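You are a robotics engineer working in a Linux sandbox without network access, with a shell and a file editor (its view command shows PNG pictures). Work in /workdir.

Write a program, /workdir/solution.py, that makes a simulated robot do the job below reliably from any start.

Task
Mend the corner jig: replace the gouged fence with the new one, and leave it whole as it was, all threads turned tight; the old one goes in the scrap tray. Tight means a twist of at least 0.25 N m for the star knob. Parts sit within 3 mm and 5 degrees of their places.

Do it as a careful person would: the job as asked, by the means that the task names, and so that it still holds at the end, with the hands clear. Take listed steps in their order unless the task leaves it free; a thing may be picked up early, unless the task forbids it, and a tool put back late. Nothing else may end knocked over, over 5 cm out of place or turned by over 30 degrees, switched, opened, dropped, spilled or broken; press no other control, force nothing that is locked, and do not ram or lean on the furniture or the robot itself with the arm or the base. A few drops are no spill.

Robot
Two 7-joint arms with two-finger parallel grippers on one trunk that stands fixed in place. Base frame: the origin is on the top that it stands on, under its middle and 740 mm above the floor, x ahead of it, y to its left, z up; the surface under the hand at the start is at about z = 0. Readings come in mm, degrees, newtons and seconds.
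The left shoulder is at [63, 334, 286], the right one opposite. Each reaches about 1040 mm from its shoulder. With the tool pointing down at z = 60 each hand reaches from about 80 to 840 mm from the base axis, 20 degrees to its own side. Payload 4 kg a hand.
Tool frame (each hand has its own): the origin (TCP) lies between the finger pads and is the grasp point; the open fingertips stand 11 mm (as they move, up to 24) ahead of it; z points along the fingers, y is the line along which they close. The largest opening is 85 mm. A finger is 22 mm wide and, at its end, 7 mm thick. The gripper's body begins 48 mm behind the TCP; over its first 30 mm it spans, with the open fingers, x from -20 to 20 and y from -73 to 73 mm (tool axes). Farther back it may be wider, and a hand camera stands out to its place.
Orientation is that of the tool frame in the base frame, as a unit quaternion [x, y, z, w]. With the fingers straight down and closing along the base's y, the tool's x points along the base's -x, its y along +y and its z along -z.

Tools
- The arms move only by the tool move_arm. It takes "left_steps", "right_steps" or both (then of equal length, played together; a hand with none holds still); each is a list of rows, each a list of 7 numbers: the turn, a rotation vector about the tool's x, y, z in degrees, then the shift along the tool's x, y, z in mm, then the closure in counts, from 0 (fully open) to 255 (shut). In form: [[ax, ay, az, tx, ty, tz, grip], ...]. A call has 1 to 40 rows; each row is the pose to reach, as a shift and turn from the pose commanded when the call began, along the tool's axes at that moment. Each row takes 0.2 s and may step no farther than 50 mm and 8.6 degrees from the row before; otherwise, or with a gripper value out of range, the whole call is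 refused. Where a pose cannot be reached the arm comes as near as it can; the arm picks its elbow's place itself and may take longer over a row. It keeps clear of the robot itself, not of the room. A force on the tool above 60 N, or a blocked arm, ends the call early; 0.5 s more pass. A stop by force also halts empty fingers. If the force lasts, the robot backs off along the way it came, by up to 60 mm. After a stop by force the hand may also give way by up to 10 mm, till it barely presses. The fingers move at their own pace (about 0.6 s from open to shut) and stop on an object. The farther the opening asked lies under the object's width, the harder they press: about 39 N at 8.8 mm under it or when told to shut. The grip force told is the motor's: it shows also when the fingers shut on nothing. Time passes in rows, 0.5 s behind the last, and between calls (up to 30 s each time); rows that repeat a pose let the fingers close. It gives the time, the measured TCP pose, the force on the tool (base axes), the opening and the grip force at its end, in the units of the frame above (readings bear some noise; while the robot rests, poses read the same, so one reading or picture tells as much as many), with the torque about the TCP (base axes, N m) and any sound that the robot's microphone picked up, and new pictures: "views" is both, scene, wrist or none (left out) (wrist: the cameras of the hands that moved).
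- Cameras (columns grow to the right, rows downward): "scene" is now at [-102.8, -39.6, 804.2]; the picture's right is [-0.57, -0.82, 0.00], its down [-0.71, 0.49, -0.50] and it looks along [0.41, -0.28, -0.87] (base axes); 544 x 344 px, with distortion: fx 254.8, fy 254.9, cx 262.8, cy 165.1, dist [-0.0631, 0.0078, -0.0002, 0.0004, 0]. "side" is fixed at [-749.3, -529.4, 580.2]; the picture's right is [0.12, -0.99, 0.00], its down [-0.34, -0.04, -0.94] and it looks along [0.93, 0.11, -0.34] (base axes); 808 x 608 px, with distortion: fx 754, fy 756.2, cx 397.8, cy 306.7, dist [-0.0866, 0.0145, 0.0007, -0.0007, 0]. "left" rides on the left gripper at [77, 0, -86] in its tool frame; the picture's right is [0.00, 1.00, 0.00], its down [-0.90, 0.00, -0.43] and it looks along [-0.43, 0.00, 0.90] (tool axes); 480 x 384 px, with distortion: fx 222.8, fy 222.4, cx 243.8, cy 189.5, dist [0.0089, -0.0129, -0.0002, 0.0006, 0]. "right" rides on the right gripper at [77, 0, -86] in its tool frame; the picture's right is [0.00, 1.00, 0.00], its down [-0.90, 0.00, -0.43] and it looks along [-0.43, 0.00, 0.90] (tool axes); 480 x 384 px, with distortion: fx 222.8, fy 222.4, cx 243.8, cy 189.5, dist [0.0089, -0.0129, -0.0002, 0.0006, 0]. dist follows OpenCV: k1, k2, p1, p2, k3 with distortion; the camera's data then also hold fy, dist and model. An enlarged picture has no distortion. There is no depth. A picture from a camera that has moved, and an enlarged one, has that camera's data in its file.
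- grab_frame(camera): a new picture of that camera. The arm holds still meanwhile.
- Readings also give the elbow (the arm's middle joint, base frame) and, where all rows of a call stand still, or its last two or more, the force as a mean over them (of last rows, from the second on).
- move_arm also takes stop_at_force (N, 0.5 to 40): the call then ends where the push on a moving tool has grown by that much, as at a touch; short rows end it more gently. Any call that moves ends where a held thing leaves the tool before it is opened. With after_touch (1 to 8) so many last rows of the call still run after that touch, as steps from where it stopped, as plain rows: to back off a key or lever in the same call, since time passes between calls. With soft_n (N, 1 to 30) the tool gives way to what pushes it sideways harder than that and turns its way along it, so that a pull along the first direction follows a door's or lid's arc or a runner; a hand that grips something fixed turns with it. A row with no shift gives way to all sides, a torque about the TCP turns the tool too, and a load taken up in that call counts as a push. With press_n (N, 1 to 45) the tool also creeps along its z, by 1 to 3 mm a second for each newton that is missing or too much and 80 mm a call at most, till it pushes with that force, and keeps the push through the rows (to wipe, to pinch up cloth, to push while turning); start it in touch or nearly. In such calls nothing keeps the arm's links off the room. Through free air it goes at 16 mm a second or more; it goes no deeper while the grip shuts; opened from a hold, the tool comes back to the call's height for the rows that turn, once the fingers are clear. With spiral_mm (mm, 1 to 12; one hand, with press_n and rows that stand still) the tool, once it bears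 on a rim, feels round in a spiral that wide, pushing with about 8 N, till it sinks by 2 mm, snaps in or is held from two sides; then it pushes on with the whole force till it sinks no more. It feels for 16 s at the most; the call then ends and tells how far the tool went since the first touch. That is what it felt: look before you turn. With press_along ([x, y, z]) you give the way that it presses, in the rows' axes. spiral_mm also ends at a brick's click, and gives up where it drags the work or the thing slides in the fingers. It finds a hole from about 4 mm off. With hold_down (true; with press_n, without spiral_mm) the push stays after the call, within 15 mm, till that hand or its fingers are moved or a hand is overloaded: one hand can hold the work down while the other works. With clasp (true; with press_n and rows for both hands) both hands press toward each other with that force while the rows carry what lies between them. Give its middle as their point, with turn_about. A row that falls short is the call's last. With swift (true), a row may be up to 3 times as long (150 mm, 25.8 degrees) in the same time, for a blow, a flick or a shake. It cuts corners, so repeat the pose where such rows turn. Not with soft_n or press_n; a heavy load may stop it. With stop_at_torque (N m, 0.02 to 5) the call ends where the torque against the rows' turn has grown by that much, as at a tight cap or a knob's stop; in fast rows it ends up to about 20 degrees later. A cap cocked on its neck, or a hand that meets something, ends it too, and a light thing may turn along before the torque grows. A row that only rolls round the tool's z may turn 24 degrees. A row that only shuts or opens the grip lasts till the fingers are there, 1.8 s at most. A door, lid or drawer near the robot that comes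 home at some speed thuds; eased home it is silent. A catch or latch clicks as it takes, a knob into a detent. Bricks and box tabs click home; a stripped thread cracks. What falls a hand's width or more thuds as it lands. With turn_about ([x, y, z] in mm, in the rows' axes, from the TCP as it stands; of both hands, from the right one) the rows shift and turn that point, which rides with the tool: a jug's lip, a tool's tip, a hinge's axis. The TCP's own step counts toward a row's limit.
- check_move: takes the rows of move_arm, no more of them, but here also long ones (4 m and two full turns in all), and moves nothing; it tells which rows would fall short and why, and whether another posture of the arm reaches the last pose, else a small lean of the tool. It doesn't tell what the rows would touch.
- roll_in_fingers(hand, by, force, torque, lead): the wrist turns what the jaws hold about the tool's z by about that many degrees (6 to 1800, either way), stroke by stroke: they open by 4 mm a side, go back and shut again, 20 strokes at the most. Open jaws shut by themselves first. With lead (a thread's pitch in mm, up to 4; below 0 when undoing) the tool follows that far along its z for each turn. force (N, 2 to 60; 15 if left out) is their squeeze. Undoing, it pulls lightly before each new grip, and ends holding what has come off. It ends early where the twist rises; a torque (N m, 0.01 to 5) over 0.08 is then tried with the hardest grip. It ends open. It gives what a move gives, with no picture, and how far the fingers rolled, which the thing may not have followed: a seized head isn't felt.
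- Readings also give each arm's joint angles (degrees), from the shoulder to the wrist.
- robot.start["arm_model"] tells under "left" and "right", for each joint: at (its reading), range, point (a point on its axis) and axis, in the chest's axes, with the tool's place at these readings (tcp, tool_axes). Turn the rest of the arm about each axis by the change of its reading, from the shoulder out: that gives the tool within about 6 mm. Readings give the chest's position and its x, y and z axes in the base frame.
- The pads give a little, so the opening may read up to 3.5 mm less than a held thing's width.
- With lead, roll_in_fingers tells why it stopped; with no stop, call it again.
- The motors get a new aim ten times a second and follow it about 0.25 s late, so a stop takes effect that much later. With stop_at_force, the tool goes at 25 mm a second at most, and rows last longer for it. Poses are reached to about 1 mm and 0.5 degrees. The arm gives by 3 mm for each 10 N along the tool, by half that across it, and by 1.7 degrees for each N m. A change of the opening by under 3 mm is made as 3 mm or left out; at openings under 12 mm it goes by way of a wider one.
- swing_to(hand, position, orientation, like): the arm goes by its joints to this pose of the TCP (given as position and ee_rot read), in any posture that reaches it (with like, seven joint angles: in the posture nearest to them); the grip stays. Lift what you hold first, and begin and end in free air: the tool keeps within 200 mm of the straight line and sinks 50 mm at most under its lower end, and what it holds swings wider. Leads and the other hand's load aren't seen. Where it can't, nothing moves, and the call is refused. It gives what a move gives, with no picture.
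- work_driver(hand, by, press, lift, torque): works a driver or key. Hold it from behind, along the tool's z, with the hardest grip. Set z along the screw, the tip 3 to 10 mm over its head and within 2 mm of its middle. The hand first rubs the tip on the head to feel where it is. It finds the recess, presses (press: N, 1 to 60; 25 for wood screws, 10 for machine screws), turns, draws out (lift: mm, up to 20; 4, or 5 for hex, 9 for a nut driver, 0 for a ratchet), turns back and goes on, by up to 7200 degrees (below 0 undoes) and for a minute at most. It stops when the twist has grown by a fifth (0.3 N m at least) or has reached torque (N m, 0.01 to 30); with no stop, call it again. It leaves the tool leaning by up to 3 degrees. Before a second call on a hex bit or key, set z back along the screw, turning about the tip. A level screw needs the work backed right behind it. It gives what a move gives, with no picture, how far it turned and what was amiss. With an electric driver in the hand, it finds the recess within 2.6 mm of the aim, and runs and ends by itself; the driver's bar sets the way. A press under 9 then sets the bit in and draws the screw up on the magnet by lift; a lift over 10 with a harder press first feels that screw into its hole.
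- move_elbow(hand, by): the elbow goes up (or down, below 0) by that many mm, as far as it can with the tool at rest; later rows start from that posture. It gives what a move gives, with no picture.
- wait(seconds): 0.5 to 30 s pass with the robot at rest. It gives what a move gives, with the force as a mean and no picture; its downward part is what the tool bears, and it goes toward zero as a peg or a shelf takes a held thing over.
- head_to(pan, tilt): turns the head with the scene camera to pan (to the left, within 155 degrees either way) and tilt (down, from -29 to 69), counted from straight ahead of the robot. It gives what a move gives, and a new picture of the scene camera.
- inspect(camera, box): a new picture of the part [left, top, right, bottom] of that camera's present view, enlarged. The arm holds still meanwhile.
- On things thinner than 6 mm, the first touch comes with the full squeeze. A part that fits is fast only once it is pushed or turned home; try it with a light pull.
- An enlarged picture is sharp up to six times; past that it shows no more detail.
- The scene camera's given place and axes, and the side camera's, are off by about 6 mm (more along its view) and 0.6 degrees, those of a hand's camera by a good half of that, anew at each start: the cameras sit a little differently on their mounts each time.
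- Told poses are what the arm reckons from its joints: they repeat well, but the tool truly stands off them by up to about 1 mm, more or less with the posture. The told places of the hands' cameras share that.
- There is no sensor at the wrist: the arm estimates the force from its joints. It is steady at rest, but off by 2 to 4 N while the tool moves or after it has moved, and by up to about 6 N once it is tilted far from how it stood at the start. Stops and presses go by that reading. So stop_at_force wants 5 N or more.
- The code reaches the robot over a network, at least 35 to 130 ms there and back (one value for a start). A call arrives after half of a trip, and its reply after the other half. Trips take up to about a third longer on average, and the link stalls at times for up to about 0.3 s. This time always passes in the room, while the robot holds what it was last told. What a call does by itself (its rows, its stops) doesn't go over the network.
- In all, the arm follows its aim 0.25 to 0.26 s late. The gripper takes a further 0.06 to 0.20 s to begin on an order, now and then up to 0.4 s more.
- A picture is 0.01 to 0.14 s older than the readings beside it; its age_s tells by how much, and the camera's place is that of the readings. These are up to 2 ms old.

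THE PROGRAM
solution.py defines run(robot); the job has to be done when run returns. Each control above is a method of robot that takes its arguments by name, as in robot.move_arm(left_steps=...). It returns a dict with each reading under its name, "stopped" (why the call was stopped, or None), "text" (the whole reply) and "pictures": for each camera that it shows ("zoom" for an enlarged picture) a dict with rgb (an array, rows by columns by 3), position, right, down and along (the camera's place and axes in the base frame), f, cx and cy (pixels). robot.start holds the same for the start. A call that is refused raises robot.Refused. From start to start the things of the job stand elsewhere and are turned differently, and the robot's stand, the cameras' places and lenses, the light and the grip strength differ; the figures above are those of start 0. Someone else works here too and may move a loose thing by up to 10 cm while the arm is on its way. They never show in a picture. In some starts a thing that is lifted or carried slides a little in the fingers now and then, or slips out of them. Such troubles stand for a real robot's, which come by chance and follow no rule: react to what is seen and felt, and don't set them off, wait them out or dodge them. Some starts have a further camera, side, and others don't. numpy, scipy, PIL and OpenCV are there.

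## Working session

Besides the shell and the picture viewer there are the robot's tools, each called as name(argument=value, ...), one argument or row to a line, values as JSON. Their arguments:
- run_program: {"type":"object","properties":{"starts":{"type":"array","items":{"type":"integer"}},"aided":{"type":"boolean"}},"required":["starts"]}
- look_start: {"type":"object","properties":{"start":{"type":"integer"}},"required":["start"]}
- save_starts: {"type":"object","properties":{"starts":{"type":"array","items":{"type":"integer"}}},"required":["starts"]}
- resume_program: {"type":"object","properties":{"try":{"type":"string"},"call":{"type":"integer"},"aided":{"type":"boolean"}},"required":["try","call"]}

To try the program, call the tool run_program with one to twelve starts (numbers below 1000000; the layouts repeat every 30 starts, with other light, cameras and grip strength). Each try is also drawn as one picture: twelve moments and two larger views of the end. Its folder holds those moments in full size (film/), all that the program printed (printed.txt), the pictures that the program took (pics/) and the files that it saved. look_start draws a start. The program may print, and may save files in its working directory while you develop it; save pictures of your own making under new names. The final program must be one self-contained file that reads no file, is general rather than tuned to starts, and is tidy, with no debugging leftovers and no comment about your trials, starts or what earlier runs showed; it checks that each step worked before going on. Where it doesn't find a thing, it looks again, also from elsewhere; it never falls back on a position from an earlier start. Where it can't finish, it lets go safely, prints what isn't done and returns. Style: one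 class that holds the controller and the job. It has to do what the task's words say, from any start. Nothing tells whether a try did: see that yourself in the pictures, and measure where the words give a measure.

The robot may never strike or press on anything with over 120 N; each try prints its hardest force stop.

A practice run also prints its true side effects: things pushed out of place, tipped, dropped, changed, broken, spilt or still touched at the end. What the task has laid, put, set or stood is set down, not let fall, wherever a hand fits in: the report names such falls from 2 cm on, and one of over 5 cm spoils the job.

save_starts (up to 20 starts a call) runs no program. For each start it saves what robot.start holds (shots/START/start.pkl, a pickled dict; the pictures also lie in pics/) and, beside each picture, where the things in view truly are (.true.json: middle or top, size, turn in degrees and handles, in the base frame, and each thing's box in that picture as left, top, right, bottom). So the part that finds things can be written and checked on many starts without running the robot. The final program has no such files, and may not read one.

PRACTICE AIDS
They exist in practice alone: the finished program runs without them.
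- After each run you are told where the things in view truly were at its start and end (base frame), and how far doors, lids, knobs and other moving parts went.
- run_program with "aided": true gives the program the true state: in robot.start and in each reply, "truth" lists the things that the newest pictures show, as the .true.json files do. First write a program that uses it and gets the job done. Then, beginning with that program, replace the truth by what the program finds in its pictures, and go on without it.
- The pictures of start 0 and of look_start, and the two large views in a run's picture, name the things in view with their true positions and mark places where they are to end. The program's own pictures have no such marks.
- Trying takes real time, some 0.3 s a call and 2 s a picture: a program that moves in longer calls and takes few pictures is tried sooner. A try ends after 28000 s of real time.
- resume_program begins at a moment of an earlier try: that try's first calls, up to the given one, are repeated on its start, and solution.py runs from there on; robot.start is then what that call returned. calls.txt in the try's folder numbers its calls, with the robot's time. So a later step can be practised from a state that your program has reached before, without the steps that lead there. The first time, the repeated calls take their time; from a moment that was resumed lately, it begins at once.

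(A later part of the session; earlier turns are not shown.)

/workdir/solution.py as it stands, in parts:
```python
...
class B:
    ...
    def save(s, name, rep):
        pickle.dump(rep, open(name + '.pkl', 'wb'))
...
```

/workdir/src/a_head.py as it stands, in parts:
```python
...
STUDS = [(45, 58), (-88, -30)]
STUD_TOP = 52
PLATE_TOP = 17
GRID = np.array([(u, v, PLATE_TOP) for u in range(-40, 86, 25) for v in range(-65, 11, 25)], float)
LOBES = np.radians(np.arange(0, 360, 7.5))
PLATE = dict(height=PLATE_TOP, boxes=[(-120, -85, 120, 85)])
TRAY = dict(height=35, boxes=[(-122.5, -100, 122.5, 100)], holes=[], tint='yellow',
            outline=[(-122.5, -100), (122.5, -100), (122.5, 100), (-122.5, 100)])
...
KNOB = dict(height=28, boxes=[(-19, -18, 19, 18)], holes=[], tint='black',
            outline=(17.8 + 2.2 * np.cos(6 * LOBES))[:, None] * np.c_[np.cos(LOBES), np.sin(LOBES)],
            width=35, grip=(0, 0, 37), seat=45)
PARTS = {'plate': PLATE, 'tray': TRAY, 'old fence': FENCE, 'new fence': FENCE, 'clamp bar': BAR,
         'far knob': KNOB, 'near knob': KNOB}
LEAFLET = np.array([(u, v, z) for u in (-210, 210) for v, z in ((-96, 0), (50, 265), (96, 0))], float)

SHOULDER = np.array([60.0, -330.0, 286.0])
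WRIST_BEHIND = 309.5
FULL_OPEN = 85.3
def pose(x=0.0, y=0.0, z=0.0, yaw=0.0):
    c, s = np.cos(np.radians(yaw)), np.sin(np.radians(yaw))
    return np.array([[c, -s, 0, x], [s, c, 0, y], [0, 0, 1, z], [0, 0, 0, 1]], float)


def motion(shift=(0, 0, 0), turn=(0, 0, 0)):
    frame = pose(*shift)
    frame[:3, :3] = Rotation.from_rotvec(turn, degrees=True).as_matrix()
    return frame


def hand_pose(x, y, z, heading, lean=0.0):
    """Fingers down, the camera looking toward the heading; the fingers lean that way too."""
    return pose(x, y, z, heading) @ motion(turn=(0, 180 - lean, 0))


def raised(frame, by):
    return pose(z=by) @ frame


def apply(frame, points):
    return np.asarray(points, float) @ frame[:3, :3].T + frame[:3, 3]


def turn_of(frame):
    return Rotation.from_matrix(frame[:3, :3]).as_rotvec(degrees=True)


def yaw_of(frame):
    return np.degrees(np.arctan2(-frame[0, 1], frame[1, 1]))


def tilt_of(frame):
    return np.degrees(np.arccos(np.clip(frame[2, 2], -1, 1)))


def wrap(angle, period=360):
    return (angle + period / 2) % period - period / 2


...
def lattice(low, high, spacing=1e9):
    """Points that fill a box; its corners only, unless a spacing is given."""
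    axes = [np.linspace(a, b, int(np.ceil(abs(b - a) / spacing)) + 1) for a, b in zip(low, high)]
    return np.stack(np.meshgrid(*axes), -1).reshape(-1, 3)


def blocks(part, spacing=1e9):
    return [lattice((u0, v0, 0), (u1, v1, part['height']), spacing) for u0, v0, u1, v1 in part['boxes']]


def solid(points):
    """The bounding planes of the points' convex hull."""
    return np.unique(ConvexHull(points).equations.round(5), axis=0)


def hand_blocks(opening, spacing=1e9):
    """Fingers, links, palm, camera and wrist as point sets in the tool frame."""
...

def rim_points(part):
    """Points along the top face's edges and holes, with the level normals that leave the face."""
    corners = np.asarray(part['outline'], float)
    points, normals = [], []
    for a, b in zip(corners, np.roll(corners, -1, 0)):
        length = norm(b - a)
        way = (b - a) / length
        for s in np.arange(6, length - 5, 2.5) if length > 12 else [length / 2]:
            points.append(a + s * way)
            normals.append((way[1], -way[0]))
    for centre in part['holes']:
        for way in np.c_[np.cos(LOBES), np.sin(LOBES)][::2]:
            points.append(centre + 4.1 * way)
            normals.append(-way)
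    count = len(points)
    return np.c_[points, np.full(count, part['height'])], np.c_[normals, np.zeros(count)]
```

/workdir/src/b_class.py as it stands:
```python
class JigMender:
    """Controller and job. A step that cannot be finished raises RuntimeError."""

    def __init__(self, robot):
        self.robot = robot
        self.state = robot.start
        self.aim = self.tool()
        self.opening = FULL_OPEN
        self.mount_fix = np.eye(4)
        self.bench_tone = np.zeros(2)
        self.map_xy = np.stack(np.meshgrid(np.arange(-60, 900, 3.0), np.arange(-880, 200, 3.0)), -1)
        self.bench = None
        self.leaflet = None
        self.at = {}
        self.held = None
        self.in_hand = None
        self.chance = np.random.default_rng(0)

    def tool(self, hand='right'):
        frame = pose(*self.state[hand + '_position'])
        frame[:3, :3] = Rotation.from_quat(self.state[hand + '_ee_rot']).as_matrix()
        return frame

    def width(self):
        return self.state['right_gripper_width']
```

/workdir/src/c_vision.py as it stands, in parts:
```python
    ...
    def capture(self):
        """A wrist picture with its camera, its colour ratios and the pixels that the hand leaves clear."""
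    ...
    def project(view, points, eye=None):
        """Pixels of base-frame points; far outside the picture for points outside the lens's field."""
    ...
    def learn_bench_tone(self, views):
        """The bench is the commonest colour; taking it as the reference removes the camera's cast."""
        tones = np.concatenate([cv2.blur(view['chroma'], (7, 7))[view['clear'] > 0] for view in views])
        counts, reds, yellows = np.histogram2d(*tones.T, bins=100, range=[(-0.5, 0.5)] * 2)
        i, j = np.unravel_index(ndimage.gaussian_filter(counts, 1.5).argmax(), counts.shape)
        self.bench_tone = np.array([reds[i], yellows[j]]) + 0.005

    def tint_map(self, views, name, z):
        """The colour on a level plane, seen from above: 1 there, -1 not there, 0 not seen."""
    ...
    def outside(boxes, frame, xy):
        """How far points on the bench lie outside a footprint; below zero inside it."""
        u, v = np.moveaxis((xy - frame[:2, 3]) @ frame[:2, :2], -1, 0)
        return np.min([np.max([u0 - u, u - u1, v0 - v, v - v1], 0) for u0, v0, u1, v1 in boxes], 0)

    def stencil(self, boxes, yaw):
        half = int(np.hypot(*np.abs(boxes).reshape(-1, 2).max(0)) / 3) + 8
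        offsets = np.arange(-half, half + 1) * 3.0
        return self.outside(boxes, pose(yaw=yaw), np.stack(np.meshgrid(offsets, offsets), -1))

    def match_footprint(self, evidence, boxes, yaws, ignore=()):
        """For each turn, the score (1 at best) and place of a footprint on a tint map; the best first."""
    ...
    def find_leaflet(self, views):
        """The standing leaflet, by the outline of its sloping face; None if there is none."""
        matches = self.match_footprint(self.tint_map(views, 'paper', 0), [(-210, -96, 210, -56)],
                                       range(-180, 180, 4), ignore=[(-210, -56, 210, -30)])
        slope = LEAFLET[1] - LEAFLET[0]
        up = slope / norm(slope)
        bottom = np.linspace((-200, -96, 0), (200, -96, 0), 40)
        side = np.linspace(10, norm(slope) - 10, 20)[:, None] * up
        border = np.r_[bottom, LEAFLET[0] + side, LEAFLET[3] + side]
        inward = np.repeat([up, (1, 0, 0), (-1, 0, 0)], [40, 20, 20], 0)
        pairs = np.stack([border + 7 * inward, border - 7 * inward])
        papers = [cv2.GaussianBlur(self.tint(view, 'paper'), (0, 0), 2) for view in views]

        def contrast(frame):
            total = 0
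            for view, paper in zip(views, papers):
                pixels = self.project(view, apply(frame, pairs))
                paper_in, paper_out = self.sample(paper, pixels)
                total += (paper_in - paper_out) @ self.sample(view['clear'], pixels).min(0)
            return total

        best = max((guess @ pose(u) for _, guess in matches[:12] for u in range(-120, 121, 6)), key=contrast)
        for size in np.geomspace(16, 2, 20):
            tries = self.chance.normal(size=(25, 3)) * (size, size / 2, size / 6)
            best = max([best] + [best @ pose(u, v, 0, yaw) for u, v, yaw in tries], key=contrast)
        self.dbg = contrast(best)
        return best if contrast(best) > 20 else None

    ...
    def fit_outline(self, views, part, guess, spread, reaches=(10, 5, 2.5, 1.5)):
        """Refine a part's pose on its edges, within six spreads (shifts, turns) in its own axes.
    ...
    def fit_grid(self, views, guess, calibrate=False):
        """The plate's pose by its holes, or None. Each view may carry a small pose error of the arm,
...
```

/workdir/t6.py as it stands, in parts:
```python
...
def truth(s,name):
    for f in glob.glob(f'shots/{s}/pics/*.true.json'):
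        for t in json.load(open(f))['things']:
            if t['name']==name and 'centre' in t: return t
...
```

```bash
cd /workdir
python3 - <<'E'
s=open('/workdir/src/c_vision.py').read()
s=s.replace("        self.dbg = contrast(best)\n        return best if contrast(best) > 20 else None","        return best if contrast(best) > 40 else None")
s=s.replace("by the outline of its sloping face; None if there is none.","by the outline of its sloping face, or None.")
open('/workdir/src/c_vision.py','w').write(s)
s=open('/workdir/src/a_head.py').read()
s=s.replace("""SHOULDER = np.array""","""KNOB_PARKING = [(100, -60), (100, 5), (30, -68), (55, -15)]
LEVEL = np.array([20, 20, 0.5, 0.1, 0.1, 10])
LOOSE = np.array([20, 20, 20, 10, 10, 10])

SHOULDER = np.array""")
s=s.replace("""def rim_points(part):""","""def robot_solids():
    \"\"\"The right arm's pedestal, and the head's mast with its foot.\"\"\"
    circle = np.c_[np.cos(LOBES), np.sin(LOBES), 0 * LOBES][::4]
    return [solid(np.r_[50 * circle + (60, -330, 0), 50 * circle + (60, -330, 350)]),
            solid(lattice((-110, -35, 0), (75, 35, 100))),
            solid(np.r_[35 * circle + (0, 0, 100), 35 * circle + (-160, 0, 800)])]


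def wrist_of(tool):
    \"\"\"From the shoulder to the wrist.\"\"\"
    return apply(tool, (0, 0, -WRIST_BEHIND)) - SHOULDER


def twist_of(tool):
    \"\"\"About how far the wrist is rolled from the middle of its range.\"\"\"
    x, y, _ = wrist_of(tool)
    return wrap(yaw_of(tool) - np.degrees(np.arctan2(y, x)) - 180)


def rim_points(part):""")
open('/workdir/src/a_head.py','w').write(s)
s=open('/workdir/src/b_class.py').read()
s=s.replace("        self.aim = self.tool()\n","")
s=s.replace("        self.in_hand = None\n","        self.in_hand = None\n        self.undone = set()\n")
open('/workdir/src/b_class.py','w').write(s)
E
cat > src/d_motion.py <<'E'
    # ---------------------------------------------------------------- moving

    def send(self, steps, **options):
        """Play poses given relative to the tool's present aim. Gives the reason for a stop, or None."""
        closure = int(np.clip(round(255 * (1 - self.opening / FULL_OPEN)), 0, 255))
        rows = [[*turn_of(step).tolist(), *step[:3, 3].tolist(), closure] for step in steps]
        self.state = self.robot.move_arm(right_steps=rows, **options)
        self.check_hold()
        return self.state['stopped']

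    def check_hold(self):
        if self.held and self.width() < PARTS[self.held]['width'] - 7:
            name = self.let_go()
            raise InterruptedError(f'the {name} slipped out of the fingers')

    def let_go(self):
        name, self.held = self.held, None
        self.at[name] = self.tool() @ self.in_hand
        return name

    def set_opening(self, opening):
        self.opening = opening
        self.send([np.eye(4)])

    def follow(self, frames, **options):
        for first in range(0, len(frames), 20):
            back = inv(self.tool())
            stopped = self.send([back @ frame for frame in frames[first:first + 20]], **options)
            if stopped:
                return stopped
        return None

    def straight(self, goal, **options):
        start = self.tool()
        step = inv(start) @ goal
        count = int(max(norm(step[:3, 3]) / 20, norm(turn_of(step)) / 7)) + 1
        return self.follow([start @ motion(step[:3, 3] * k / count, turn_of(step) * k / count)
                            for k in range(1, count + 1)], **options)

    def rise(self, by, **options):
        return self.straight(raised(self.tool(), by), **options)

    def settle(self, goal, points, tolerance):
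        """Bring points that ride with the tool onto their goal. The arm ignores tiny moves and lands a
        little differently each time, so it comes in afresh until its readings are close enough."""
        aim = self.tool()
        for count in range(20):
            miss = apply(self.tool(), points) - apply(goal, points)
            if norm(miss[:, :2], axis=1).max() < tolerance + 0.02 * count and abs(miss[:, 2]).max() < 1.5:
                return
            step = inv(aim) @ goal
            if self.send([step @ motion((0, 0, -2.5), (0, 0, 1.5)), step]):
                break
            error = inv(goal) @ self.tool()
            aim = goal @ motion(error[:3, 3] / (count + 2), turn_of(error) / (count + 2))
        raise InterruptedError('the hand did not come to its place')

    def obstacles(self, leave_out=()):
        solids = robot_solids()
        if self.leaflet is not None:
            solids.append(solid(apply(self.leaflet, LEAFLET)) - (0, 0, 0, 6))
        for name, frame in self.at.items():
            if name != self.held and name not in leave_out:
                solids += [solid(apply(frame, block)) for block in blocks(PARTS[name])]
                if name == 'plate':
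                    solids += [solid(apply(frame, lattice((u - 5, v - 5, 0), (u + 5, v + 5, STUD_TOP))))
                               for u, v in STUDS]
        return solids

    def hand_points(self, opening):
        points = hand_blocks(opening, 18)
        if self.held:
            points += [apply(self.in_hand, block) for block in blocks(PARTS[self.held], 10)]
        return np.concatenate(points)

    @staticmethod
    def clearance(points, solids):
        return min((points @ planes[:, :3].T + planes[:, 3]).max(1).min() for planes in solids)

    @staticmethod
    def in_reach(tool, nearest=252):
        return nearest < norm(wrist_of(tool)) < 705 and abs(twist_of(tool)) < 150

    def arc(self, start, goal, spacing):
        """Poses from start to goal, swinging round the pedestal and keeping the wrist off its stop."""
        offsets = [complex(*(frame[:2, 3] - SHOULDER[:2])) for frame in (start, goal)]
        swing = np.angle(offsets[1] / offsets[0])
        spin = twist_of(goal) - twist_of(start) + np.degrees(swing)
        spin += wrap(yaw_of(goal) - yaw_of(start) - spin)
        lean = turn_of(pose(yaw=-spin) @ goal @ inv(start))
        length = norm(goal[:3, 3] - start[:3, 3]) * 1.2
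        count = int(max(length / spacing, np.hypot(spin, norm(lean)) / 7)) + 1
        frames = []
        for share in np.arange(1, count + 1) / count:
            frame = pose(yaw=share * spin) @ motion(turn=share * lean) @ start
            spot = offsets[0] * (1 + share * (abs(offsets[1] / offsets[0]) - 1)) * np.exp(1j * share * swing)
            frame[:3, 3] = (SHOULDER[0] + spot.real, SHOULDER[1] + spot.imag,
                            start[2, 3] + share * (goal[2, 3] - start[2, 3]))
            frames.append(frame)
        return frames

    def route(self, goal):
        """Corner poses of a free way to the goal: direct, else over things, else round them."""
        start = self.tool()
        points = self.hand_points(max(self.width(), self.opening))
        solids = self.obstacles() + [np.array([[0, 0, 1.0, 0]])]
        margin = min(10, *(self.clearance(apply(end, points), solids) - 1 for end in (start, goal)))
        nearest = min(250, *(norm(wrist_of(end)) - 2 for end in (start, goal)))

        def free(corners):
            frames = [frame for a, b in zip([start] + corners, corners) for frame in self.arc(a, b, 12)]
            return all(norm(wrist_of(frame)) > nearest and self.clearance(apply(frame, points), solids) > margin
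                       for frame in frames[::4] + frames)

        def at_height(frame, z):
            return raised(frame, z - frame[2, 3])

        top = max(start[2, 3], goal[2, 3])
        ways = [[goal]] + [[at_height(start, top + lift), at_height(goal, top + lift), goal]
                           for lift in (0, 15, 30, 50, 75)]
        middle = self.arc(start, goal, 20)
        for size in np.geomspace(15, 150, 150):
            z = top + abs(self.chance.normal(0, size))
            via = at_height(middle[self.chance.integers(len(middle))], z)
            via[:2, 3] += self.chance.normal(0, size, 2)
            if self.in_reach(via):
                ways += [[at_height(start, z), via, at_height(goal, z), goal], [via, goal]]
        for way in ways:
            if free(way):
                return way
        raise InterruptedError('there is no free way for the hand')

    def travel(self, goal):
        corners = self.route(goal)
        frames = [frame for a, b in zip([self.tool()] + corners, corners) for frame in self.arc(a, b, 30)]
        stopped = self.follow(frames)
        if not stopped and norm(self.tool()[:3, 3] - goal[:3, 3]) > 1.5:
            stopped = self.straight(goal)
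        if stopped or norm(self.tool()[:3, 3] - goal[:3, 3]) > 5:
            raise InterruptedError(f'the hand did not arrive ({stopped or "out of reach"})')

    def stow_left_arm(self):
        start = self.tool('left')
        above = start[:3, 3] + (0, 0, 40)
        way = np.r_[np.linspace(start[:3, 3], above, 3)[1:], np.linspace(above, (210, 190, 480), 20)[1:]]
        self.state = self.robot.move_arm(left_steps=[[0, 0, 0, *step, 0] for step in apply(inv(start), way).tolist()])
        if self.state['stopped']:
            raise RuntimeError('the left arm could not be moved out of the way')

    def look_down_on(self, spot, height, heading=None, aside=0):
        """A picture from above a spot, or from that far beside it, with the hand turned near the heading."""
        heading = yaw_of(self.tool()) if heading is None else heading
        points, solids = self.hand_points(max(self.width(), self.opening)), self.obstacles()
        for lift in range(0, 300, 40):
            for turn in sorted(range(-180, 180, 15), key=abs):
                frame = pose(spot[0], spot[1], height + lift, heading + turn) @ hand_pose(77 - aside, 0, 0, 0)
                if self.in_reach(frame) and self.clearance(apply(frame, points), solids) > 12:
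                    self.travel(frame)
                    return self.capture()
        raise InterruptedError('there is no place to look from')

E
cat > src/e_job.py <<'E'
    # ---------------------------------------------------------------- keeping track of things

    def seat(self, name):
        """Where a part belongs on the plate."""
        u, v = STUDS[name == 'near knob'] if PARTS[name] is KNOB else (0, 0)
        return self.at['plate'] @ pose(u, v, PARTS[name]['seat'])

    def middle(self, name):
        return apply(self.at[name], rim_points(PARTS[name])[0].mean(0))

    def survey(self):
        """Find the leaflet, the jig, the tray, the new fence and the bare bench; calibrate the camera."""
        self.rise(max(0, 330 - self.tool()[2, 3]))
        views = []
        for stations in ([(-35, 430), (-5, 400), (25, 340), (55, 290)], [(40, 450), (5, 520), (-30, 550), (-65, 400)]):
            for bearing, radius in stations:
                self.travel(pose(*SHOULDER[:2], 330, bearing) @ hand_pose(radius, 0, 0, 90))
                views.append(self.capture())
            self.learn_bench_tone(views)
            self.leaflet = None
            self.leaflet = self.find_leaflet(views)
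            found = [self.spot(name, views, z) for name, z in (('clamp bar', 35), ('tray', 0), ('new fence', 0))]
            if all(found) and self.leaflet is not None:
                break
        if not all(found):
            raise RuntimeError('the jig, the tray or the new fence is not to be seen')
        self.bench = ndimage.median_filter(self.tint_map(views, 'bench', 0) > 0, 5)
        self.at['plate'] = pose(*self.at['clamp bar'][:2, 3], 0, yaw_of(self.at['clamp bar']))
        for name in ('old fence', 'far knob', 'near knob'):
            self.at[name] = self.seat(name)

    def calibrate(self):
        views = []
        for u, v, z, heading in [(70, -20, 125, 95), (0, -40, 110, 180), (70, -50, 190, 260), (30, -20, 115, 325),
                                 (-30, -30, 190, 200)]:
            self.travel(self.at['plate'] @ hand_pose(u, v, z, heading))
            views.append(self.capture())
        plate = self.fit_grid(views, self.at['plate'], calibrate=True)
        if plate is None:
            self.find_plate()
            raise InterruptedError('the holes of the plate were not seen')
        self.move_plate(plate)
        for name in ('clamp bar', 'old fence', 'far knob', 'near knob'):
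            self.at[name] = self.seat(name)

    def move_plate(self, plate):
        """Note the plate's new pose; what lies on it has gone along."""
        old = self.at['plate']
        for name in self.at:
            if self.outside(PLATE['boxes'], old, self.at[name][:2, 3]) < 0 and self.at[name][2, 3] > 10:
                self.at[name] = plate @ inv(old) @ self.at[name]
        self.at['plate'] = plate

    def track_plate(self, view):
        plate = self.fit_grid([view], self.at['plate'])
        if plate is None or abs(apply(plate, GRID) - apply(self.at['plate'], GRID)).max() > 8:
            self.find_plate()
            raise InterruptedError('the plate was not seen where it had been')
        self.move_plate(plate)

    def find_plate(self):
        for heading in (180, 260, 100):
            guess = self.at['plate']
            view = self.look_down_on(apply(guess, (60, -30, 0)), 240, yaw_of(guess) + heading, aside=70)
            plate = self.fit_grid([view], guess)
            if plate is not None:
                self.move_plate(plate)
                return
        raise RuntimeError('the plate is not to be seen')

    def confirm(self, name, views, spread=LEVEL):
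        """Refine a thing's pose if the pictures show it about where it is thought to be."""
        part = PARTS[name]
        fits = [self.fit_outline(views, part, self.at[name] @ pose(yaw=turn), spread)
                for turn in ((0, 15, 30, 45) if part is KNOB else (0,))]
        frame, share = max(fits, key=lambda fit: fit[1])
        self.note('confirm', name, frame, share, views)
        if share > 0.5:
            self.at[name] = frame
        return share > 0.5

    def spot(self, name, views, z):
        """Search the pictures for a thing that lies about level at this height."""
        part = PARTS[name]
        evidence = self.tint_map(views, part['tint'], z + part['height'] - 2)
        for other, frame in self.at.items():
            if other != name and PARTS[other].get('tint') == part['tint']:
                evidence[self.outside(PARTS[other]['boxes'], frame, self.map_xy) < 6] = -1
        turns = [0] if part is KNOB else range(-90, 90, 5) if part is TRAY else range(-180, 180, 5)
        score, frame = self.match_footprint(evidence, part['boxes'], turns)[0]
        self.note('spot', name, raised(frame, z), score, views)
        if score < 0.4:
            return False
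        self.at[name] = raised(frame, z)
        self.confirm(name, views)
        return True

    def find_again(self, name):
        """Look for a thing that has been moved or has fallen, first near its last place, then all over."""
        last = self.middle(name)
        spots = [last, last + (0, 100, 0), self.at['plate'][:3, 3], self.at['tray'][:3, 3], (250, -150)]
        views = []
        for k, spot in enumerate(spots):
            views.append(self.look_down_on(spot, 240, aside=60))
            if k and self.spot(name, views, 0):
                return
        raise RuntimeError(f'the {name} is not to be seen')

    # ---------------------------------------------------------------- picking and placing

    @staticmethod
    def grips(part):
        """Tool poses in the part's axes, each with how awkward it is; the usual one has none."""
        u, v, z = part['grip']
        if part is KNOB:
            return [(0, hand_pose(0, 0, z, heading)) for heading in range(0, 360, 60)]
        (_, inner_v, end_u, _), (outer_u, end_v, inner_u, _) = part['boxes']
        places = [(abs(a - u), a, v, 0) for a in np.arange(u, end_u - 20, 15)]
        places += [(10 + inner_v - b, (outer_u + inner_u) / 2, b, 90) for b in np.arange(inner_v - 22, end_v + 15, -15)]
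        grips = [(0, hand_pose(u, v, z, 180))]
        for cost, a, b, axis in places:
            for lean in (0, 12, -12, 24, -24, 36, -36, 45, -45):
                for heading in (axis, axis + 180):
                    tips = pose(a, b, z - 24 + 11 * abs(np.sin(np.radians(lean))))
                    grips.append((20 + cost + 1.5 * abs(lean), tips @ hand_pose(0, 0, 0, heading, lean) @ pose(z=-24)))
        return sorted(grips, key=lambda grip: grip[0])

    def can_grip(self, tool, part, solids):
        hand = np.concatenate(hand_blocks(part['width'] + 20, 18))
        return all(self.in_reach(raised(tool, lift), 238 if part is KNOB else 252)
                   and self.clearance(apply(raised(tool, lift), hand), solids) > (10 if lift else 3)
                   for lift in (0, 60))

    def choose_grip(self, name):
        part, solids = PARTS[name], self.obstacles(leave_out=[name])
        grips = [grip for _, grip in self.grips(part)]
        if part is KNOB:
            grips.sort(key=lambda grip: abs(twist_of(self.at[name] @ grip) - 60))
        for grip in grips:
            if self.can_grip(self.at[name] @ grip, part, solids):
                return grip
        raise RuntimeError(f'the fingers cannot get at the {name}')

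    def reach_for(self, name):
        """Look at a thing from close by and put the open fingers round it."""
        part = PARTS[name]
        self.set_opening(FULL_OPEN)
        above = raised(self.at[name] @ self.choose_grip(name), 60)
        if part is KNOB:
            view = self.look_down_on(self.at[name][:3, 3], above[2, 3], yaw_of(above))
        else:
            self.travel(above)
            view = self.capture()
        if norm(self.at[name][:2, 3] - self.seat(name)[:2, 3]) < 5 and self.at[name][2, 3] > 10:
            self.track_plate(view)
        if not self.confirm(name, [view]):
            self.find_again(name)
            raise InterruptedError(f'the {name} was not where it had been')
        grip = self.choose_grip(name)
        goal = self.at[name] @ grip
        self.opening = part['width'] + 20
        self.travel(raised(goal, 30))
        self.set_opening(self.opening)
        if self.straight(goal, stop_at_force=10):
            self.rise(40)
            self.find_again(name)
            raise InterruptedError(f'the fingers met something on their way to the {name}')
        self.settle(goal, [(0, 0, 20)], 0.35 if part is KNOB else 0.6)

    def take_hold(self, name):
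        self.set_opening(0)
        if not -4 < self.width() - PARTS[name]['width'] < 6:
            self.set_opening(PARTS[name]['width'] + 20)
            self.rise(40)
            self.find_again(name)
            raise InterruptedError(f'the fingers missed the {name}')
        self.held, self.in_hand = name, inv(self.tool()) @ self.at[name]

    def pick(self, name):
        if self.held != name:
            self.reach_for(name)
            on_studs = self.at[name][2, 3] > 10 and norm(self.at[name][:2, 3] - self.seat(name)[:2, 3]) < 5
            self.take_hold(name)
            if self.rise(STUD_TOP + 12 - self.at[name][2, 3] if on_studs else 25, stop_at_force=20):
                raise InterruptedError(f'the {name} caught on something')

    def check_grip(self, view):
        """Measure how the fence or the bar sits in the fingers."""
        tool = view['eye'] @ inv(self.mount_fix) @ inv(view['told']) @ self.tool()
        frame, share = self.fit_outline([view], PARTS[self.held], tool @ self.in_hand, np.array([8, 1, 8, 1, 8, 1]))
        self.note('grip', self.held, frame, share, [view])
        if share > 0.5:
            self.in_hand = inv(tool) @ frame
        return share > 0.5

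    def release(self):
        part = PARTS[self.let_go()]
        self.set_opening(max(self.width(), part['width']) + 14)
        self.rise(35)

    def set_down(self, place):
        """Carry what is held to a place and lower it until it bears on what is there."""
        self.travel(raised(place @ inv(self.in_hand), 45 if self.held == 'old fence' else 20))
        if PARTS[self.held] is not KNOB:
            self.check_grip(self.capture())
        goal = place @ inv(self.in_hand)
        self.straight(raised(goal, self.tool()[2, 3] - goal[2, 3]))
        touched = self.straight(raised(goal, -6), stop_at_force=7)
        if not touched or self.tool()[2, 3] > goal[2, 3] + 5:
            self.rise(25)
            raise InterruptedError(f'the {self.held} did not come to rest where it should')
        self.release()

    def free_place(self, name):
        """The nearest bare place on the bench where the held part can lie and be taken by its usual grip."""
        part, solids = PARTS[name], self.obstacles()
        body = np.concatenate(blocks(part, 12))
        room = ndimage.distance_transform_edt(self.bench) * 3
        start = self.tool() @ self.in_hand
        places = []
        for yaw in range(0, 360, 10):
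            footprint = (self.stencil(part['boxes'], yaw) < 0).astype(np.uint8)
            margin = cv2.erode(room, footprint, borderValue=0)[::2, ::2]
            xy = self.map_xy[::2, ::2][margin > 4]
            costs = (norm(xy - start[:2, 3], axis=1) + abs(wrap(yaw - yaw_of(start))) * 0.6
                     + 12 * np.maximum(20 - margin[margin > 4], 0))
            places += [(cost, x, y, yaw) for cost, (x, y) in zip(costs, xy)]
        for _, x, y, yaw in sorted(places):
            place = pose(x, y, 0, yaw)
            tools = [place @ inv(self.in_hand), place @ hand_pose(*part['grip'], 180)]
            if (all(self.in_reach(tool, 262) for tool in tools) and self.clearance(apply(place, body), solids) > 10
                    and all(self.can_grip(tool, part, solids) for tool in tools)):
                return place
        raise RuntimeError(f'there is no room on the bench for the {name}')

    # ---------------------------------------------------------------- the steps of the job

    def roll(self, by, **options):
        self.state = self.robot.roll_in_fingers(hand='right', by=by, lead=float(np.sign(by)), force=30, **options)
        self.opening = self.width()
        return self.state['stopped'] or ''

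    def remove_knob(self, name):
        if name not in self.undone:
            self.reach_for(name)
            for _ in range(4):
                if 'come off' in self.roll(-1500):
                    break
            else:
                raise RuntimeError(f'the {name} does not come off')
            self.undone.add(name)
            self.opening = 0
            self.held, self.in_hand = name, inv(hand_pose(*KNOB['grip'], 0))
            self.rise(12)
        self.pick(name)
        solids = self.obstacles(leave_out=['plate'])
        for u, v in KNOB_PARKING:
            place = self.at['plate'] @ pose(u, v, PLATE_TOP)
            for grip in sorted((grip for _, grip in self.grips(KNOB)), key=lambda grip: abs(twist_of(place @ grip) - twist_of(self.tool()))):
                if self.clearance(place[None, :3, 3], solids) > 24 and self.can_grip(place @ grip, KNOB, solids):
                    return self.set_down(place @ grip @ self.in_hand)
        raise RuntimeError(f'there is no room for the {name}')

    def put_aside(self, name):
        self.pick(name)
        self.set_down(self.free_place(name))

    def scrap(self, name):
        self.pick(name)
        tray = self.at['tray']
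        places = [tray @ pose(yaw=turn) @ pose(7.5, -10, 4) for turn in (0, 180)]
        self.set_down(min(places, key=lambda place: abs(twist_of(place @ inv(self.in_hand)))))

    def press_down(self, force, rows):
        down = self.tool()[:3, :3].T @ (0, 0, -1)
        return self.send([np.eye(4)] * rows, press_n=force, press_along=down.round(4).tolist())

    def mount(self, name):
        """Put the fence or the bar over the studs."""
        part = PARTS[name]
        self.pick(name)
        if norm(turn_of(self.in_hand @ hand_pose(*part['grip'], 180))) > 8 or norm(inv(self.in_hand)[:3, 3] - part['grip']) > 12:
            self.set_down(self.free_place(name))
            return self.mount(name)
        hover = STUD_TOP + 4 - part['seat']
        self.travel(raised(self.seat(name), hover + 10) @ inv(self.in_hand))
        for _ in range(5):
            view = self.capture()
            self.track_plate(view)
            if not self.check_grip(view):
                raise InterruptedError(f'the {name} is not seen in the fingers')
            error = view['eye'] @ inv(view['told'] @ self.mount_fix)
            goal = inv(error) @ raised(self.seat(name), hover) @ inv(self.in_hand)
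            holes = apply(self.in_hand, [(u, v, 0) for u, v in STUDS])
            miss = apply(self.tool(), holes) - apply(goal, holes)
            self.note('miss', name, miss)
            if norm(miss[:, :2], axis=1).max() < 0.55 and abs(miss[:, 2]).max() < 2.5:
                break
            self.straight(goal)
            self.settle(goal, holes, 0.35)
        self.press_down(8, 25)
        if (self.tool() @ self.in_hand)[2, 3] > part['seat'] + 3:
            self.rise(raised(goal, 10)[2, 3] - self.tool()[2, 3])
            raise InterruptedError(f'the {name} did not go over the studs')
        self.release()
        if not self.is_seated(name):
            raise InterruptedError(f'the {name} does not lie in its place')

    def is_seated(self, name):
        view = self.capture()
        self.track_plate(view)
        self.at[name] = self.seat(name)
        if not self.confirm(name, [view], LOOSE):
            return False
        corners = np.concatenate(blocks(PARTS[name]))
        return norm(apply(self.at[name], corners) - apply(self.seat(name), corners), axis=1).max() < 4

    def refit_knob(self, name):
        """Start a knob on its stud, try it with a light pull, and turn it tight."""
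        if name in self.undone:
            self.pick(name)
            stud = raised(self.seat(name), STUD_TOP + 3 - KNOB['seat'])
            solids = self.obstacles()
            grips = [stud @ hand_pose(*KNOB['grip'], heading) for heading in range(0, 360, 10)]
            start = min((tool for tool in grips if self.can_grip(tool, KNOB, solids)), key=lambda tool: abs(twist_of(tool) - 100))
            self.travel(raised(start, 10))
            self.straight(start)
            view = self.capture()
            self.note('knob', name, view)
            self.settle(start, [(0, 0, 37)], 0.3)
            self.press_down(6, 8)
            self.send([pose(yaw=20 * k) for k in range(1, 11)], press_n=6)
            low = self.tool()[2, 3]
            self.send([pose(z=-4)] * 3)
            if self.tool()[2, 3] - low > 3.2:
                self.rise(10)
                raise InterruptedError(f'the {name} did not take to its thread')
            self.send([pose(z=3)])
            self.let_go()
            self.undone.remove(name)
            self.at[name] = self.seat(name)
        for _ in range(4):
            if 'torque asked' in self.roll(1500, torque=0.5):
                break
        else:
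            raise RuntimeError(f'the {name} does not get tight')
        self.rise(40)

    def persist(self, step, *names):
        """Do a step; where something got in its way, take it up again from how things are now."""
        for _ in range(6):
            try:
                return step(*names)
            except InterruptedError as trouble:
                print(f'{trouble}; trying again')
        raise RuntimeError('too many tries went wrong')

    def run(self):
        steps = [('clear the way', self.stow_left_arm), ('find the things', self.survey),
                 ('measure the jig', self.calibrate),
                 ('take off the far knob', self.remove_knob, 'far knob'),
                 ('take off the near knob', self.remove_knob, 'near knob'),
                 ('take off the clamp bar', self.put_aside, 'clamp bar'),
                 ('scrap the gouged fence', self.scrap, 'old fence'),
                 ('fit the new fence', self.mount, 'new fence'),
                 ('put back the clamp bar', self.mount, 'clamp bar'),
                 ('tighten the near knob', self.refit_knob, 'near knob'),
                 ('tighten the far knob', self.refit_knob, 'far knob')]
        try:
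            while steps:
                self.note('step', steps[0][0])
                self.persist(*steps[0][1:])
                steps.pop(0)
            print('The jig is mended.')
        except (RuntimeError, self.robot.Refused) as trouble:
            print(f'Stopped: {trouble}. Not done: {", ".join(step[0] for step in steps)}.')
        self.rise(60)


def run(robot):
    JigMender(robot).run()
E
cat > src/z_dev.py <<'E'


# ================= development wrapper (not part of the final program)
import pickle, time, traceback
np.set_printoptions(suppress=True, linewidth=220, precision=2)
LOG = open('log.txt', 'w')
def log(*a):
    print(*a, file=LOG); LOG.flush()
def six(T): return np.r_[T[:3, 3], yaw_of(T), tilt_of(T)].round(2)
class Spy:
    def __init__(s, robot):
        s.r = robot; s.start = robot.start; s.Refused = robot.Refused; s.n = 0; s.truth = {}; s.m = None
    def __getattr__(s, name):
        f = getattr(s.r, name)
        def call(**kw):
            if s.m is not None:
                pickle.dump({k: v for k, v in s.m.__dict__.items() if k not in ('robot', 'state', 'map_xy', 'bench')}, open(f'state_{s.n:03d}.pkl', 'wb')) if s.mark else None
                s.mark = False
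            rep = f(**kw); s.n += 1
            rows = kw.get('right_steps'); opts = {k: v for k, v in kw.items() if not k.endswith('steps') and k not in ('hand', 'camera', 'press_along')}
            if 'right_position' in rep:
                T = pose(*rep['right_position']); T[:3, :3] = Rotation.from_quat(rep['right_ee_rot']).as_matrix()
                log(f'#{s.n} t{rep["time"]:.0f}', name[:4], f'{len(rows)}x' if rows else '', np.round(rows[-1], 1) if rows else '', opts or '', '->', np.round(T[:3, 3], 1), f'h{yaw_of(T):.1f} l{180 - tilt_of(T):.1f}', 'F', rep['right_wrist_force'], 'w', rep['right_gripper_width'],
                    'J', np.int32(np.round(rep['right_joint angles']))[[0, 2, 3, 6]], rep['stopped'] or '', *[f'{k}={rep[k]}' for k in rep if not k.startswith(('right_', 'left_', 'chest', 'head')) and k not in ('time', 'stopped', 'text', 'pictures', 'truth')])
            else:
                log(f'#{s.n}', name)
            seen = {}
            for t in rep.get('truth') or []:
                if 'centre' in t: seen.setdefault(t['name'], []).append((*t['centre'], t['yaw'], t['tilt']))
            for k, v in seen.items():
                if s.truth.get(k) != v: log('      TRUTH', k, v); s.truth[k] = v
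            return rep
        return call
    mark = False
def note(self, kind, name, *a):
    if kind == 'step':
        log('=====', name); self.robot.mark = True
        if self.bench is not None: np.save('bench.npy', self.bench)
    elif kind in ('confirm', 'spot', 'grip'):
        frame, share, views = a
        c = apply(frame, np.concatenate(blocks(PARTS[name]))); c = apply(frame, (np.concatenate(blocks(PARTS[name])).min(0) + np.concatenate(blocks(PARTS[name])).max(0)) / 2)
        log('  ', kind, name, 'centre', c.round(2), six(frame)[3:], f'share {share:.2f}', six(inv(self.tool()) @ frame @ hand_pose(*PARTS[name]['grip'], 180)) if kind == 'grip' else '')
        view = views[-1]; im = cv2.resize(np.uint8(view['rgb'][..., ::-1]), None, fx=2, fy=2, interpolation=cv2.INTER_CUBIC)
        for u, v in self.project(view, apply(frame, rim_points(PARTS[name])[0])):
            if abs(u) < 2000: cv2.circle(im, (int(2 * u + 1), int(2 * v + 1)), 1, (0, 255, 0), -1)
        cv2.imwrite(f'fit_{self.robot.n:03d}_{kind}.jpg', im)
    elif kind == 'miss': log('   miss', a[0].ravel().round(2), 'plate', six(self.at['plate']))
    elif kind == 'knob': pass
    else: log('  ', kind, name, *a)
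JigMender.note = note
_print = print
def print(*a, **k):
    _print(*a, **k)
    if 'file' not in k: _print('!!!!!', *a, file=LOG)
def run(robot):
    spy = Spy(robot); m = JigMender(spy); spy.m = m
    m.run()
    log('mount', m.mount_fix[:3, 3], turn_of(m.mount_fix))
E
cat > build.sh <<'E'
#!/bin/bash
cd /workdir
if [ "$1" = final ]; then cat src/[a-y]_*.py | grep -v 'self\.note(' > solution.py; else cat src/[a-z]_*.py > solution.py; fi
python3 -m py_compile solution.py && wc -l solution.py
E
chmod +x build.sh; ./build.sh
```

```text
1041 solution.py
```

run_program(
  starts=[5],
  aided=true,
)

```text
start 5: the program ran to its end; ended at 248 s after 43 calls; force stops 0; side effects: none; picture: runs/011_start5/film.png
truly, at the start (base frame, mm): new fence middle [230.0, -112.0, 9.0], turned -102.0 degrees; clamp bar middle [391.0, -402.0, 40.0], turned -45.0 degrees; star knob middle [469.0, -414.0, 59.0], turned -45.0 degrees; star knob middle [313.0, -383.0, 59.0], turned -45.0 degrees; gouged fence middle [393.0, -417.0, 26.0], turned -45.0 degrees; scrap tray top [609.0, -608.0, 4.0], turned -45.0 degrees; jig plate middle [397.0, -424.0, 26.0], turned -45.0 degrees; jig leaflet middle [611.0, -296.0, 133.0], turned -42.0 degrees; scrap tray middle [609.0, -608.0, 18.0], turned -45.0 degrees
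truly, at the end (base frame, mm): new fence middle [230.0, -112.0, 9.0], turned -102.0 degrees; clamp bar middle [391.0, -402.0, 40.0], turned -45.0 degrees; star knob middle [425.0, -537.0, 31.0], turned 75.0 degrees; star knob middle [313.0, -383.0, 59.0], turned -45.0 degrees; gouged fence middle [393.0, -416.0, 26.0], turned -45.0 degrees; scrap tray top [609.0, -608.0, 4.0], turned -45.0 degrees; jig plate middle [397.0, -424.0, 26.0], turned -45.0 degrees; scrap tray middle [609.0, -608.0, 18.0], turned -45.0 degrees; jig leaflet middle [611.0, -296.0, 133.0], turned -42.0 degrees
Stopped: row 1 steps farther than a row can; nothing moved. Not done: take off the near knob, take off the clamp bar, scrap the gouged fence, fit the new fence, put back the clamp bar, tighten the near knob, tighten the far knob.
```

```bash
cd /workdir && cut -c1-260 runs/011_start5/log.txt; wc -l src/*
```

```text
===== clear the way
#1 t5 move    -> [ 435.7 -475.3  332.5] h-0.0 l0.0 F [0.8, -0.5, 0.2] w 85.1 J [  20   57   88 -143]  left joints allow a turn about the tool's z of=[40.0, -360.0]
      TRUTH new fence [(230.0, -112.0, 9.0, -102.0, 0)]
      TRUTH clamp bar [(391.0, -402.0, 40.0, -45.0, 0)]
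      TRUTH star knob [(469.0, -414.0, 59.0, -45.0, 0), (313.0, -383.0, 59.0, -45.0, 0)]
      TRUTH gouged fence [(393.0, -417.0, 26.0, -45.0, 0)]
      TRUTH jig plate [(397.0, -424.0, 26.0, -45.0, 0)]
      TRUTH jig leaflet [(611.0, -296.0, 133.0, -42.0, 0)]
      TRUTH scrap tray [(609.0, -608.0, 18.0, -45.0, 0)]
===== find the things
#2 t6 move 1x [0. 0. 0. 0. 0. 0. 0.]  -> [ 435.6 -475.3  332.6] h-0.0 l0.0 F [0.8, -0.5, 0.2] w 85.1 J [  20   57   88 -143]  right joints allow a turn about the tool's z of=[70.0, -330.0]
#3 t8 move 8x [  -0.    -0.   -55.    23.4 -101.3    2.6    0. ]  -> [ 412.  -576.9  330.4] h55.0 l0.1 F [1.3, -0.3, 1.5] w 85.1 J [ -4  45  84 -76]  right joints allow a turn about the tool's z of=[140.0, -270.0]
#4 grab_frame
#5 t11 move 9x [   0.1   -0.1  -30.  -200.4   83.5    0.1    0. ]  -> [ 458.5 -364.6  329.4] h85.1 l0.2 F [0.9, -2.2, 1.6] w 85.1 J [ 20  32  89 -82]  right joints allow a turn about the tool's z of=[100.0, -270.0]
#6 grab_frame
#7 t13 move 8x [  -0.1   -0.2  -29.9 -169.8  105.4   -1.4    0. ]  -> [ 368.  -186.   331.6] h114.9 l0.2 F [3.3, -1.7, -0.3] w 85.1 J [ 40  16  98 -88]  right joints allow a turn about the tool's z of=[90.0, -260.0]
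#8 t14 move 1x [-0.   0.2 -0.1  0.3  0.   1.6  0. ]  -> [ 368.2 -186.6  329.4] h114.7 l0.4 F [0.3, -1.7, 0.7] w 85.1 J [ 39  16  98 -88]  right joints allow a turn about the tool's z of=[90.0, -260.0]
#9 grab_frame
#10 t16 move 7x [  -0.     0.4  -30.3 -144.7   89.7    0.4    0. ]  -> [225.6 -94.  330.3] h145.3 l0.5 F [0.0, -1.7, 0.5] w 85.1 J [ 54  -1 105 -90]  right joints allow a turn about the tool's z of=[80.0, -260.0]
#11 t17 move 1x [-0.1 -0.4  0.3 -0.3 -1.7  0.3  0. ]  -> [226.7 -91.6 329.6] h145.2 l0.1 F [1.3, -1.9, 0.7] w 85.1 J [ 54   0 104 -89]  right joints allow a turn about the tool's z of=[80.0, -260.0]
#12 grab_frame
   spot clamp bar centre [ 393.7  -405.43   40.  ] [-45.   0.] share 0.71 
   confirm clamp bar centre [ 391.79 -403.9    39.67] [-45.27   0.02] share 0.53 
   spot tray centre [ 609.  -610.    17.5] [-45.   0.] share 0.95 
   confirm tray centre [ 610.01 -610.72   18.07] [-45.21   0.05] share 0.99 
   spot new fence centre [ 231.76 -114.05    9.  ] [-100.    0.] share 0.87 
   confirm new fence centre [ 231.78 -111.73    9.15] [-102.07    0.02] share 0.84 
===== measure the jig
#13 t24 move 20x [  0.1   0.1  95.5 396.  209.2 204.    0. ]  -> [ 430.5 -491.1  125.1] h49.7 l0.4 F [1.0, 0.6, 2.0] w 85.1 J [  1  35 110 -84]  right joints allow a turn about the tool's z of=[130.0, -350.0]
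#14 t25 move 1x [ 0.4 -0.1 -0.  -2.4 -0.   0.1  0. ]  -> [ 432.1 -488.2  124.9] h49.6 l0.2 F [1.0, -1.3, 0.6] w 85.1 J [  2  35 111 -85]  right joints allow a turn about the tool's z of=[130.0, -350.0]
#15 grab_frame
#16 t29 move 13x [ -0.1  -0.2 -85.1  14.8  70.8  14.7   0. ]  -> [ 369.  -454.3  109.5] h135.0 l0.1 F [2.9, -2.0, 0.6] w 85.1 J [-13  12 124 -15]  right joints allow a turn about the tool's z of=[230.0, -270.0]
#17 grab_frame
#18 t32 move 12x [  0.   -0.1 -79.8  69.3  10.1 -80.4   0. ]  -> [ 410.3 -510.5  190.2] h-145.4 l0.1 F [-0.4, -0.1, 1.3] w 85.1 J [-32  -6 106  60]  right joints allow a turn about the tool's z of=[310.0, -180.0]
#19 grab_frame
#20 t35 move 10x [ -0.1  -0.1 -65.2  22.8 -44.4  75.3   0. ]  -> [ 403.7 -460.3  114.9] h-80.3 l0.3 F [-0.6, -1.5, 0.7] w 85.1 J [-37 -21 117 106]  right joints allow a turn about the tool's z of=[360.0, -120.0]
#21 grab_frame
#22 t39 move 18x [  0.2   0.2 124.9  42.4 -42.7 -75.2   0. ]  -> [ 354.9 -425.5  189.8] h154.5 l0.1 F [1.1, -2.0, 0.7] w 85.1 J [-15   4 121  -6]  right joints allow a turn about the tool's z of=[180.0, -190.0]
#23 grab_frame
===== take off the far knob
#24 t42 move 1x [0. 0. 0. 0. 0. 0. 0.]  -> [ 354.8 -425.6  190. ] h154.6 l0.1 F [0.9, -2.0, 0.5] w 85.1 J [-15   4 121  -6]  right joints allow a turn about the tool's z of=[180.0, -190.0]
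#25 t45 move 15x [   0.1   -0.1 -100.3  111.6   16.8   48.2    0. ]  -> [ 449.  -489.3  141.9] h-104.8 l0.2 F [0.1, 0.5, -0.2] w 85.1 J [-33 -15 106  89]  right joints allow a turn about the tool's z of=[330.0, -140.0]
#26 grab_frame
   confirm far knob centre [ 469.01 -414.55   58.9 ] [-45.26   0.  ] share 0.77 
#27 t48 move 4x [ 0.2 -0.   0.5 77.4  0.2 30.  91. ]  -> [ 468.3 -413.8  112. ] h-105.2 l0.3 F [2.1, -2.0, -1.0] w 55.1 J [-22 -15 108  76]  right joints allow a turn about the tool's z of=[320.0, -150.0]
#28 t48 move 1x [ 0.  0.  0.  0.  0.  0. 91.]  -> [ 468.3 -413.8  111.9] h-105.1 l0.4 F [1.6, -1.5, -0.5] w 55.1 J [-22 -15 108  76]  right joints allow a turn about the tool's z of=[320.0, -150.0]
#29 t50 move 2x [-0.3 -0.1  0.1 -0.6  1.1 30.  91. ] {'stop_at_force': 10} -> [ 469.2 -414.8   81.7] h-105.6 l0.2 F [-0.4, -0.3, 0.6] w 55.1 J [-21 -14 110  75]  right joints allow a turn about the tool's z of=[320.0, -150.0]
#30 t51 move 2x [ 0.2 -0.  -0.3  0.2 -0.3 -0.2 91. ]  -> [ 469.2 -414.6   81.7] h-105.4 l0.4 F [0.5, -0.3, 0.4] w 55.1 J [-22 -14 109  75]  right joints allow a turn about the tool's z of=[320.0, -150.0]
#31 t127 roll   {'by': -1500, 'lead': -1.0, 'force': 30} -> [ 469.2 -413.8   85.1] h25.0 l0.6 F [0.5, -1.9, -0.5] w 51.5 J [-48 -57 109 171]  fingers rolled=-850.0 strokes=6
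      TRUTH star knob [(469.0, -414.0, 62.0, 85.0, 0), (313.0, -383.0, 59.0, -45.0, 0)]
#32 t199 roll   {'by': -1500, 'lead': -1.0, 'force': 30} -> [ 469.1 -413.9   89. ] h25.1 l0.1 F [0.0, -1.1, 1.4] w 51.5 J [-50 -62 108 169]  fingers rolled=-720.0 strokes=5
      TRUTH star knob [(469.0, -414.0, 64.0, 85.0, 0), (313.0, -383.0, 59.0, -45.0, 0)]
#33 t235 roll   {'by': -1500, 'lead': -1.0, 'force': 30} -> [ 467.9 -414.6   95.3] h25.1 l0.3 F [0.7, -2.2, -0.8] w 34.3 J [-50 -63 108 169] it has come off its thread and is still held fingers rolled=-360.0 strokes=3
      TRUTH star knob [(469.0, -415.0, 70.0, 85.0, 0), (313.0, -383.0, 59.0, -45.0, 0)]
      TRUTH gouged fence [(393.0, -416.0, 26.0, -45.0, 0)]
#34 t236 move 1x [ -0.   -0.   -0.    0.1  -0.  -12.  255. ]  -> [ 468.1 -414.6  107.8] h25.1 l0.2 F [1.5, -0.5, -0.6] w 34.3 J [-51 -64 107 170]  right joints allow a turn about the tool's z of=[360.0, -20.0]
      TRUTH star knob [(469.0, -415.0, 83.0, 85.0, 0), (313.0, -383.0, 59.0, -45.0, 0)]
#35 t238 move 9x [ -0.1  -0.1  10.2  91.3 -91.8  34.2 255. ]  -> [ 424.7 -536.8   73.9] h14.9 l0.3 F [0.8, 0.1, 1.1] w 34.3 J [-69 -67 108 171]  right joints allow a turn about the tool's z of=[360.0, -10.0]
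      TRUTH star knob [(426.0, -537.0, 49.0, 75.0, 0), (313.0, -383.0, 59.0, -45.0, 0)]
#36 t239 move 1x [  0.1  -0.2   0.    0.4   0.4   0.  255. ]  -> [ 424.5 -536.5   74.3] h15.1 l0.3 F [0.5, -0.6, 0.3] w 34.3 J [-69 -67 109 170]  right joints allow a turn about the tool's z of=[360.0, -10.0]
      TRUTH star knob [(426.0, -537.0, 49.0, 75.0, 1), (313.0, -383.0, 59.0, -45.0, 0)]
#37 t241 move 2x [ -0.3   0.2   0.1   0.3   0.2  26.3 255. ] {'stop_at_force': 7} -> [ 424.4 -536.4   56. ] h15.1 l0.3 F [0.6, 0.1, 1.6] w 34.3 J [-68 -65 109 170] stopped in row 2 (right hand): the force on the tool changed by as much as was asked; the comman
      TRUTH star knob [(425.0, -537.0, 31.0, 75.0, 0), (313.0, -383.0, 59.0, -45.0, 0)]
#38 t242 move 1x [  0.   0.   0.   0.   0.   0. 109.]  -> [ 424.4 -536.4   55.9] h15.1 l0.3 F [0.7, -0.2, 1.0] w 48.5 J [-68 -65 109 170]  right joints allow a turn about the tool's z of=[360.0, -10.0]
#39 t243 move 2x [ -0.   -0.   -0.    0.1   0.1 -35.  109. ]  -> [ 424.1 -536.2   91. ] h15.1 l0.2 F [1.1, -0.7, 0.1] w 48.5 J [-70 -69 108 173]  right joints allow a turn about the tool's z of=[360.0, -10.0]
===== take off the near knob
#40 t244 move 1x [0. 0. 0. 0. 0. 0. 0.]  -> [ 424.1 -536.2   90.6] h15.1 l0.2 F [0.9, -0.8, 0.5] w 85.1 J [-70 -69 108 173]  right joints allow a turn about the tool's z of=[360.0, -10.0]
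#41 t247 move 20x [   0.2    0.2 -137.1   60.3   64.   -29.1    0. ]  -> [ 408.7 -526.4   97. ] h40.2 l0.4 F [0.4, -1.6, 0.1] w 85.1 J [ -66 -117  111  175]  right hand out of reach, approached as far as the arm can=row 5 (row 5: joint 6, 7 at its end (1 is at
!!!!! Stopped: row 1 steps farther than a row can; nothing moved. Not done: take off the near knob, take off the clamp bar, scrap the gouged fence, fit the new fence, put back the clamp bar, tighten the near knob, tighten the far knob.
#42 t248 move 3x [ -0.   -0.    0.    0.4  -0.1 -60.    0. ]  -> [ 408.4 -525.   157.2] h40.2 l0.4 F [1.1, -1.4, -2.3] w 85.1 J [ -66 -120  107  175]  right joints allow a turn about the tool's z of=[360.0, 0.0]
mount [-0.72  2.89  2.41] [0.29 0.4  0.04]
  155 src/a_head.py
   26 src/b_class.py
  260 src/c_vision.py
  161 src/d_motion.py
  381 src/e_job.py
   58 src/z_dev.py
 1041 total
```

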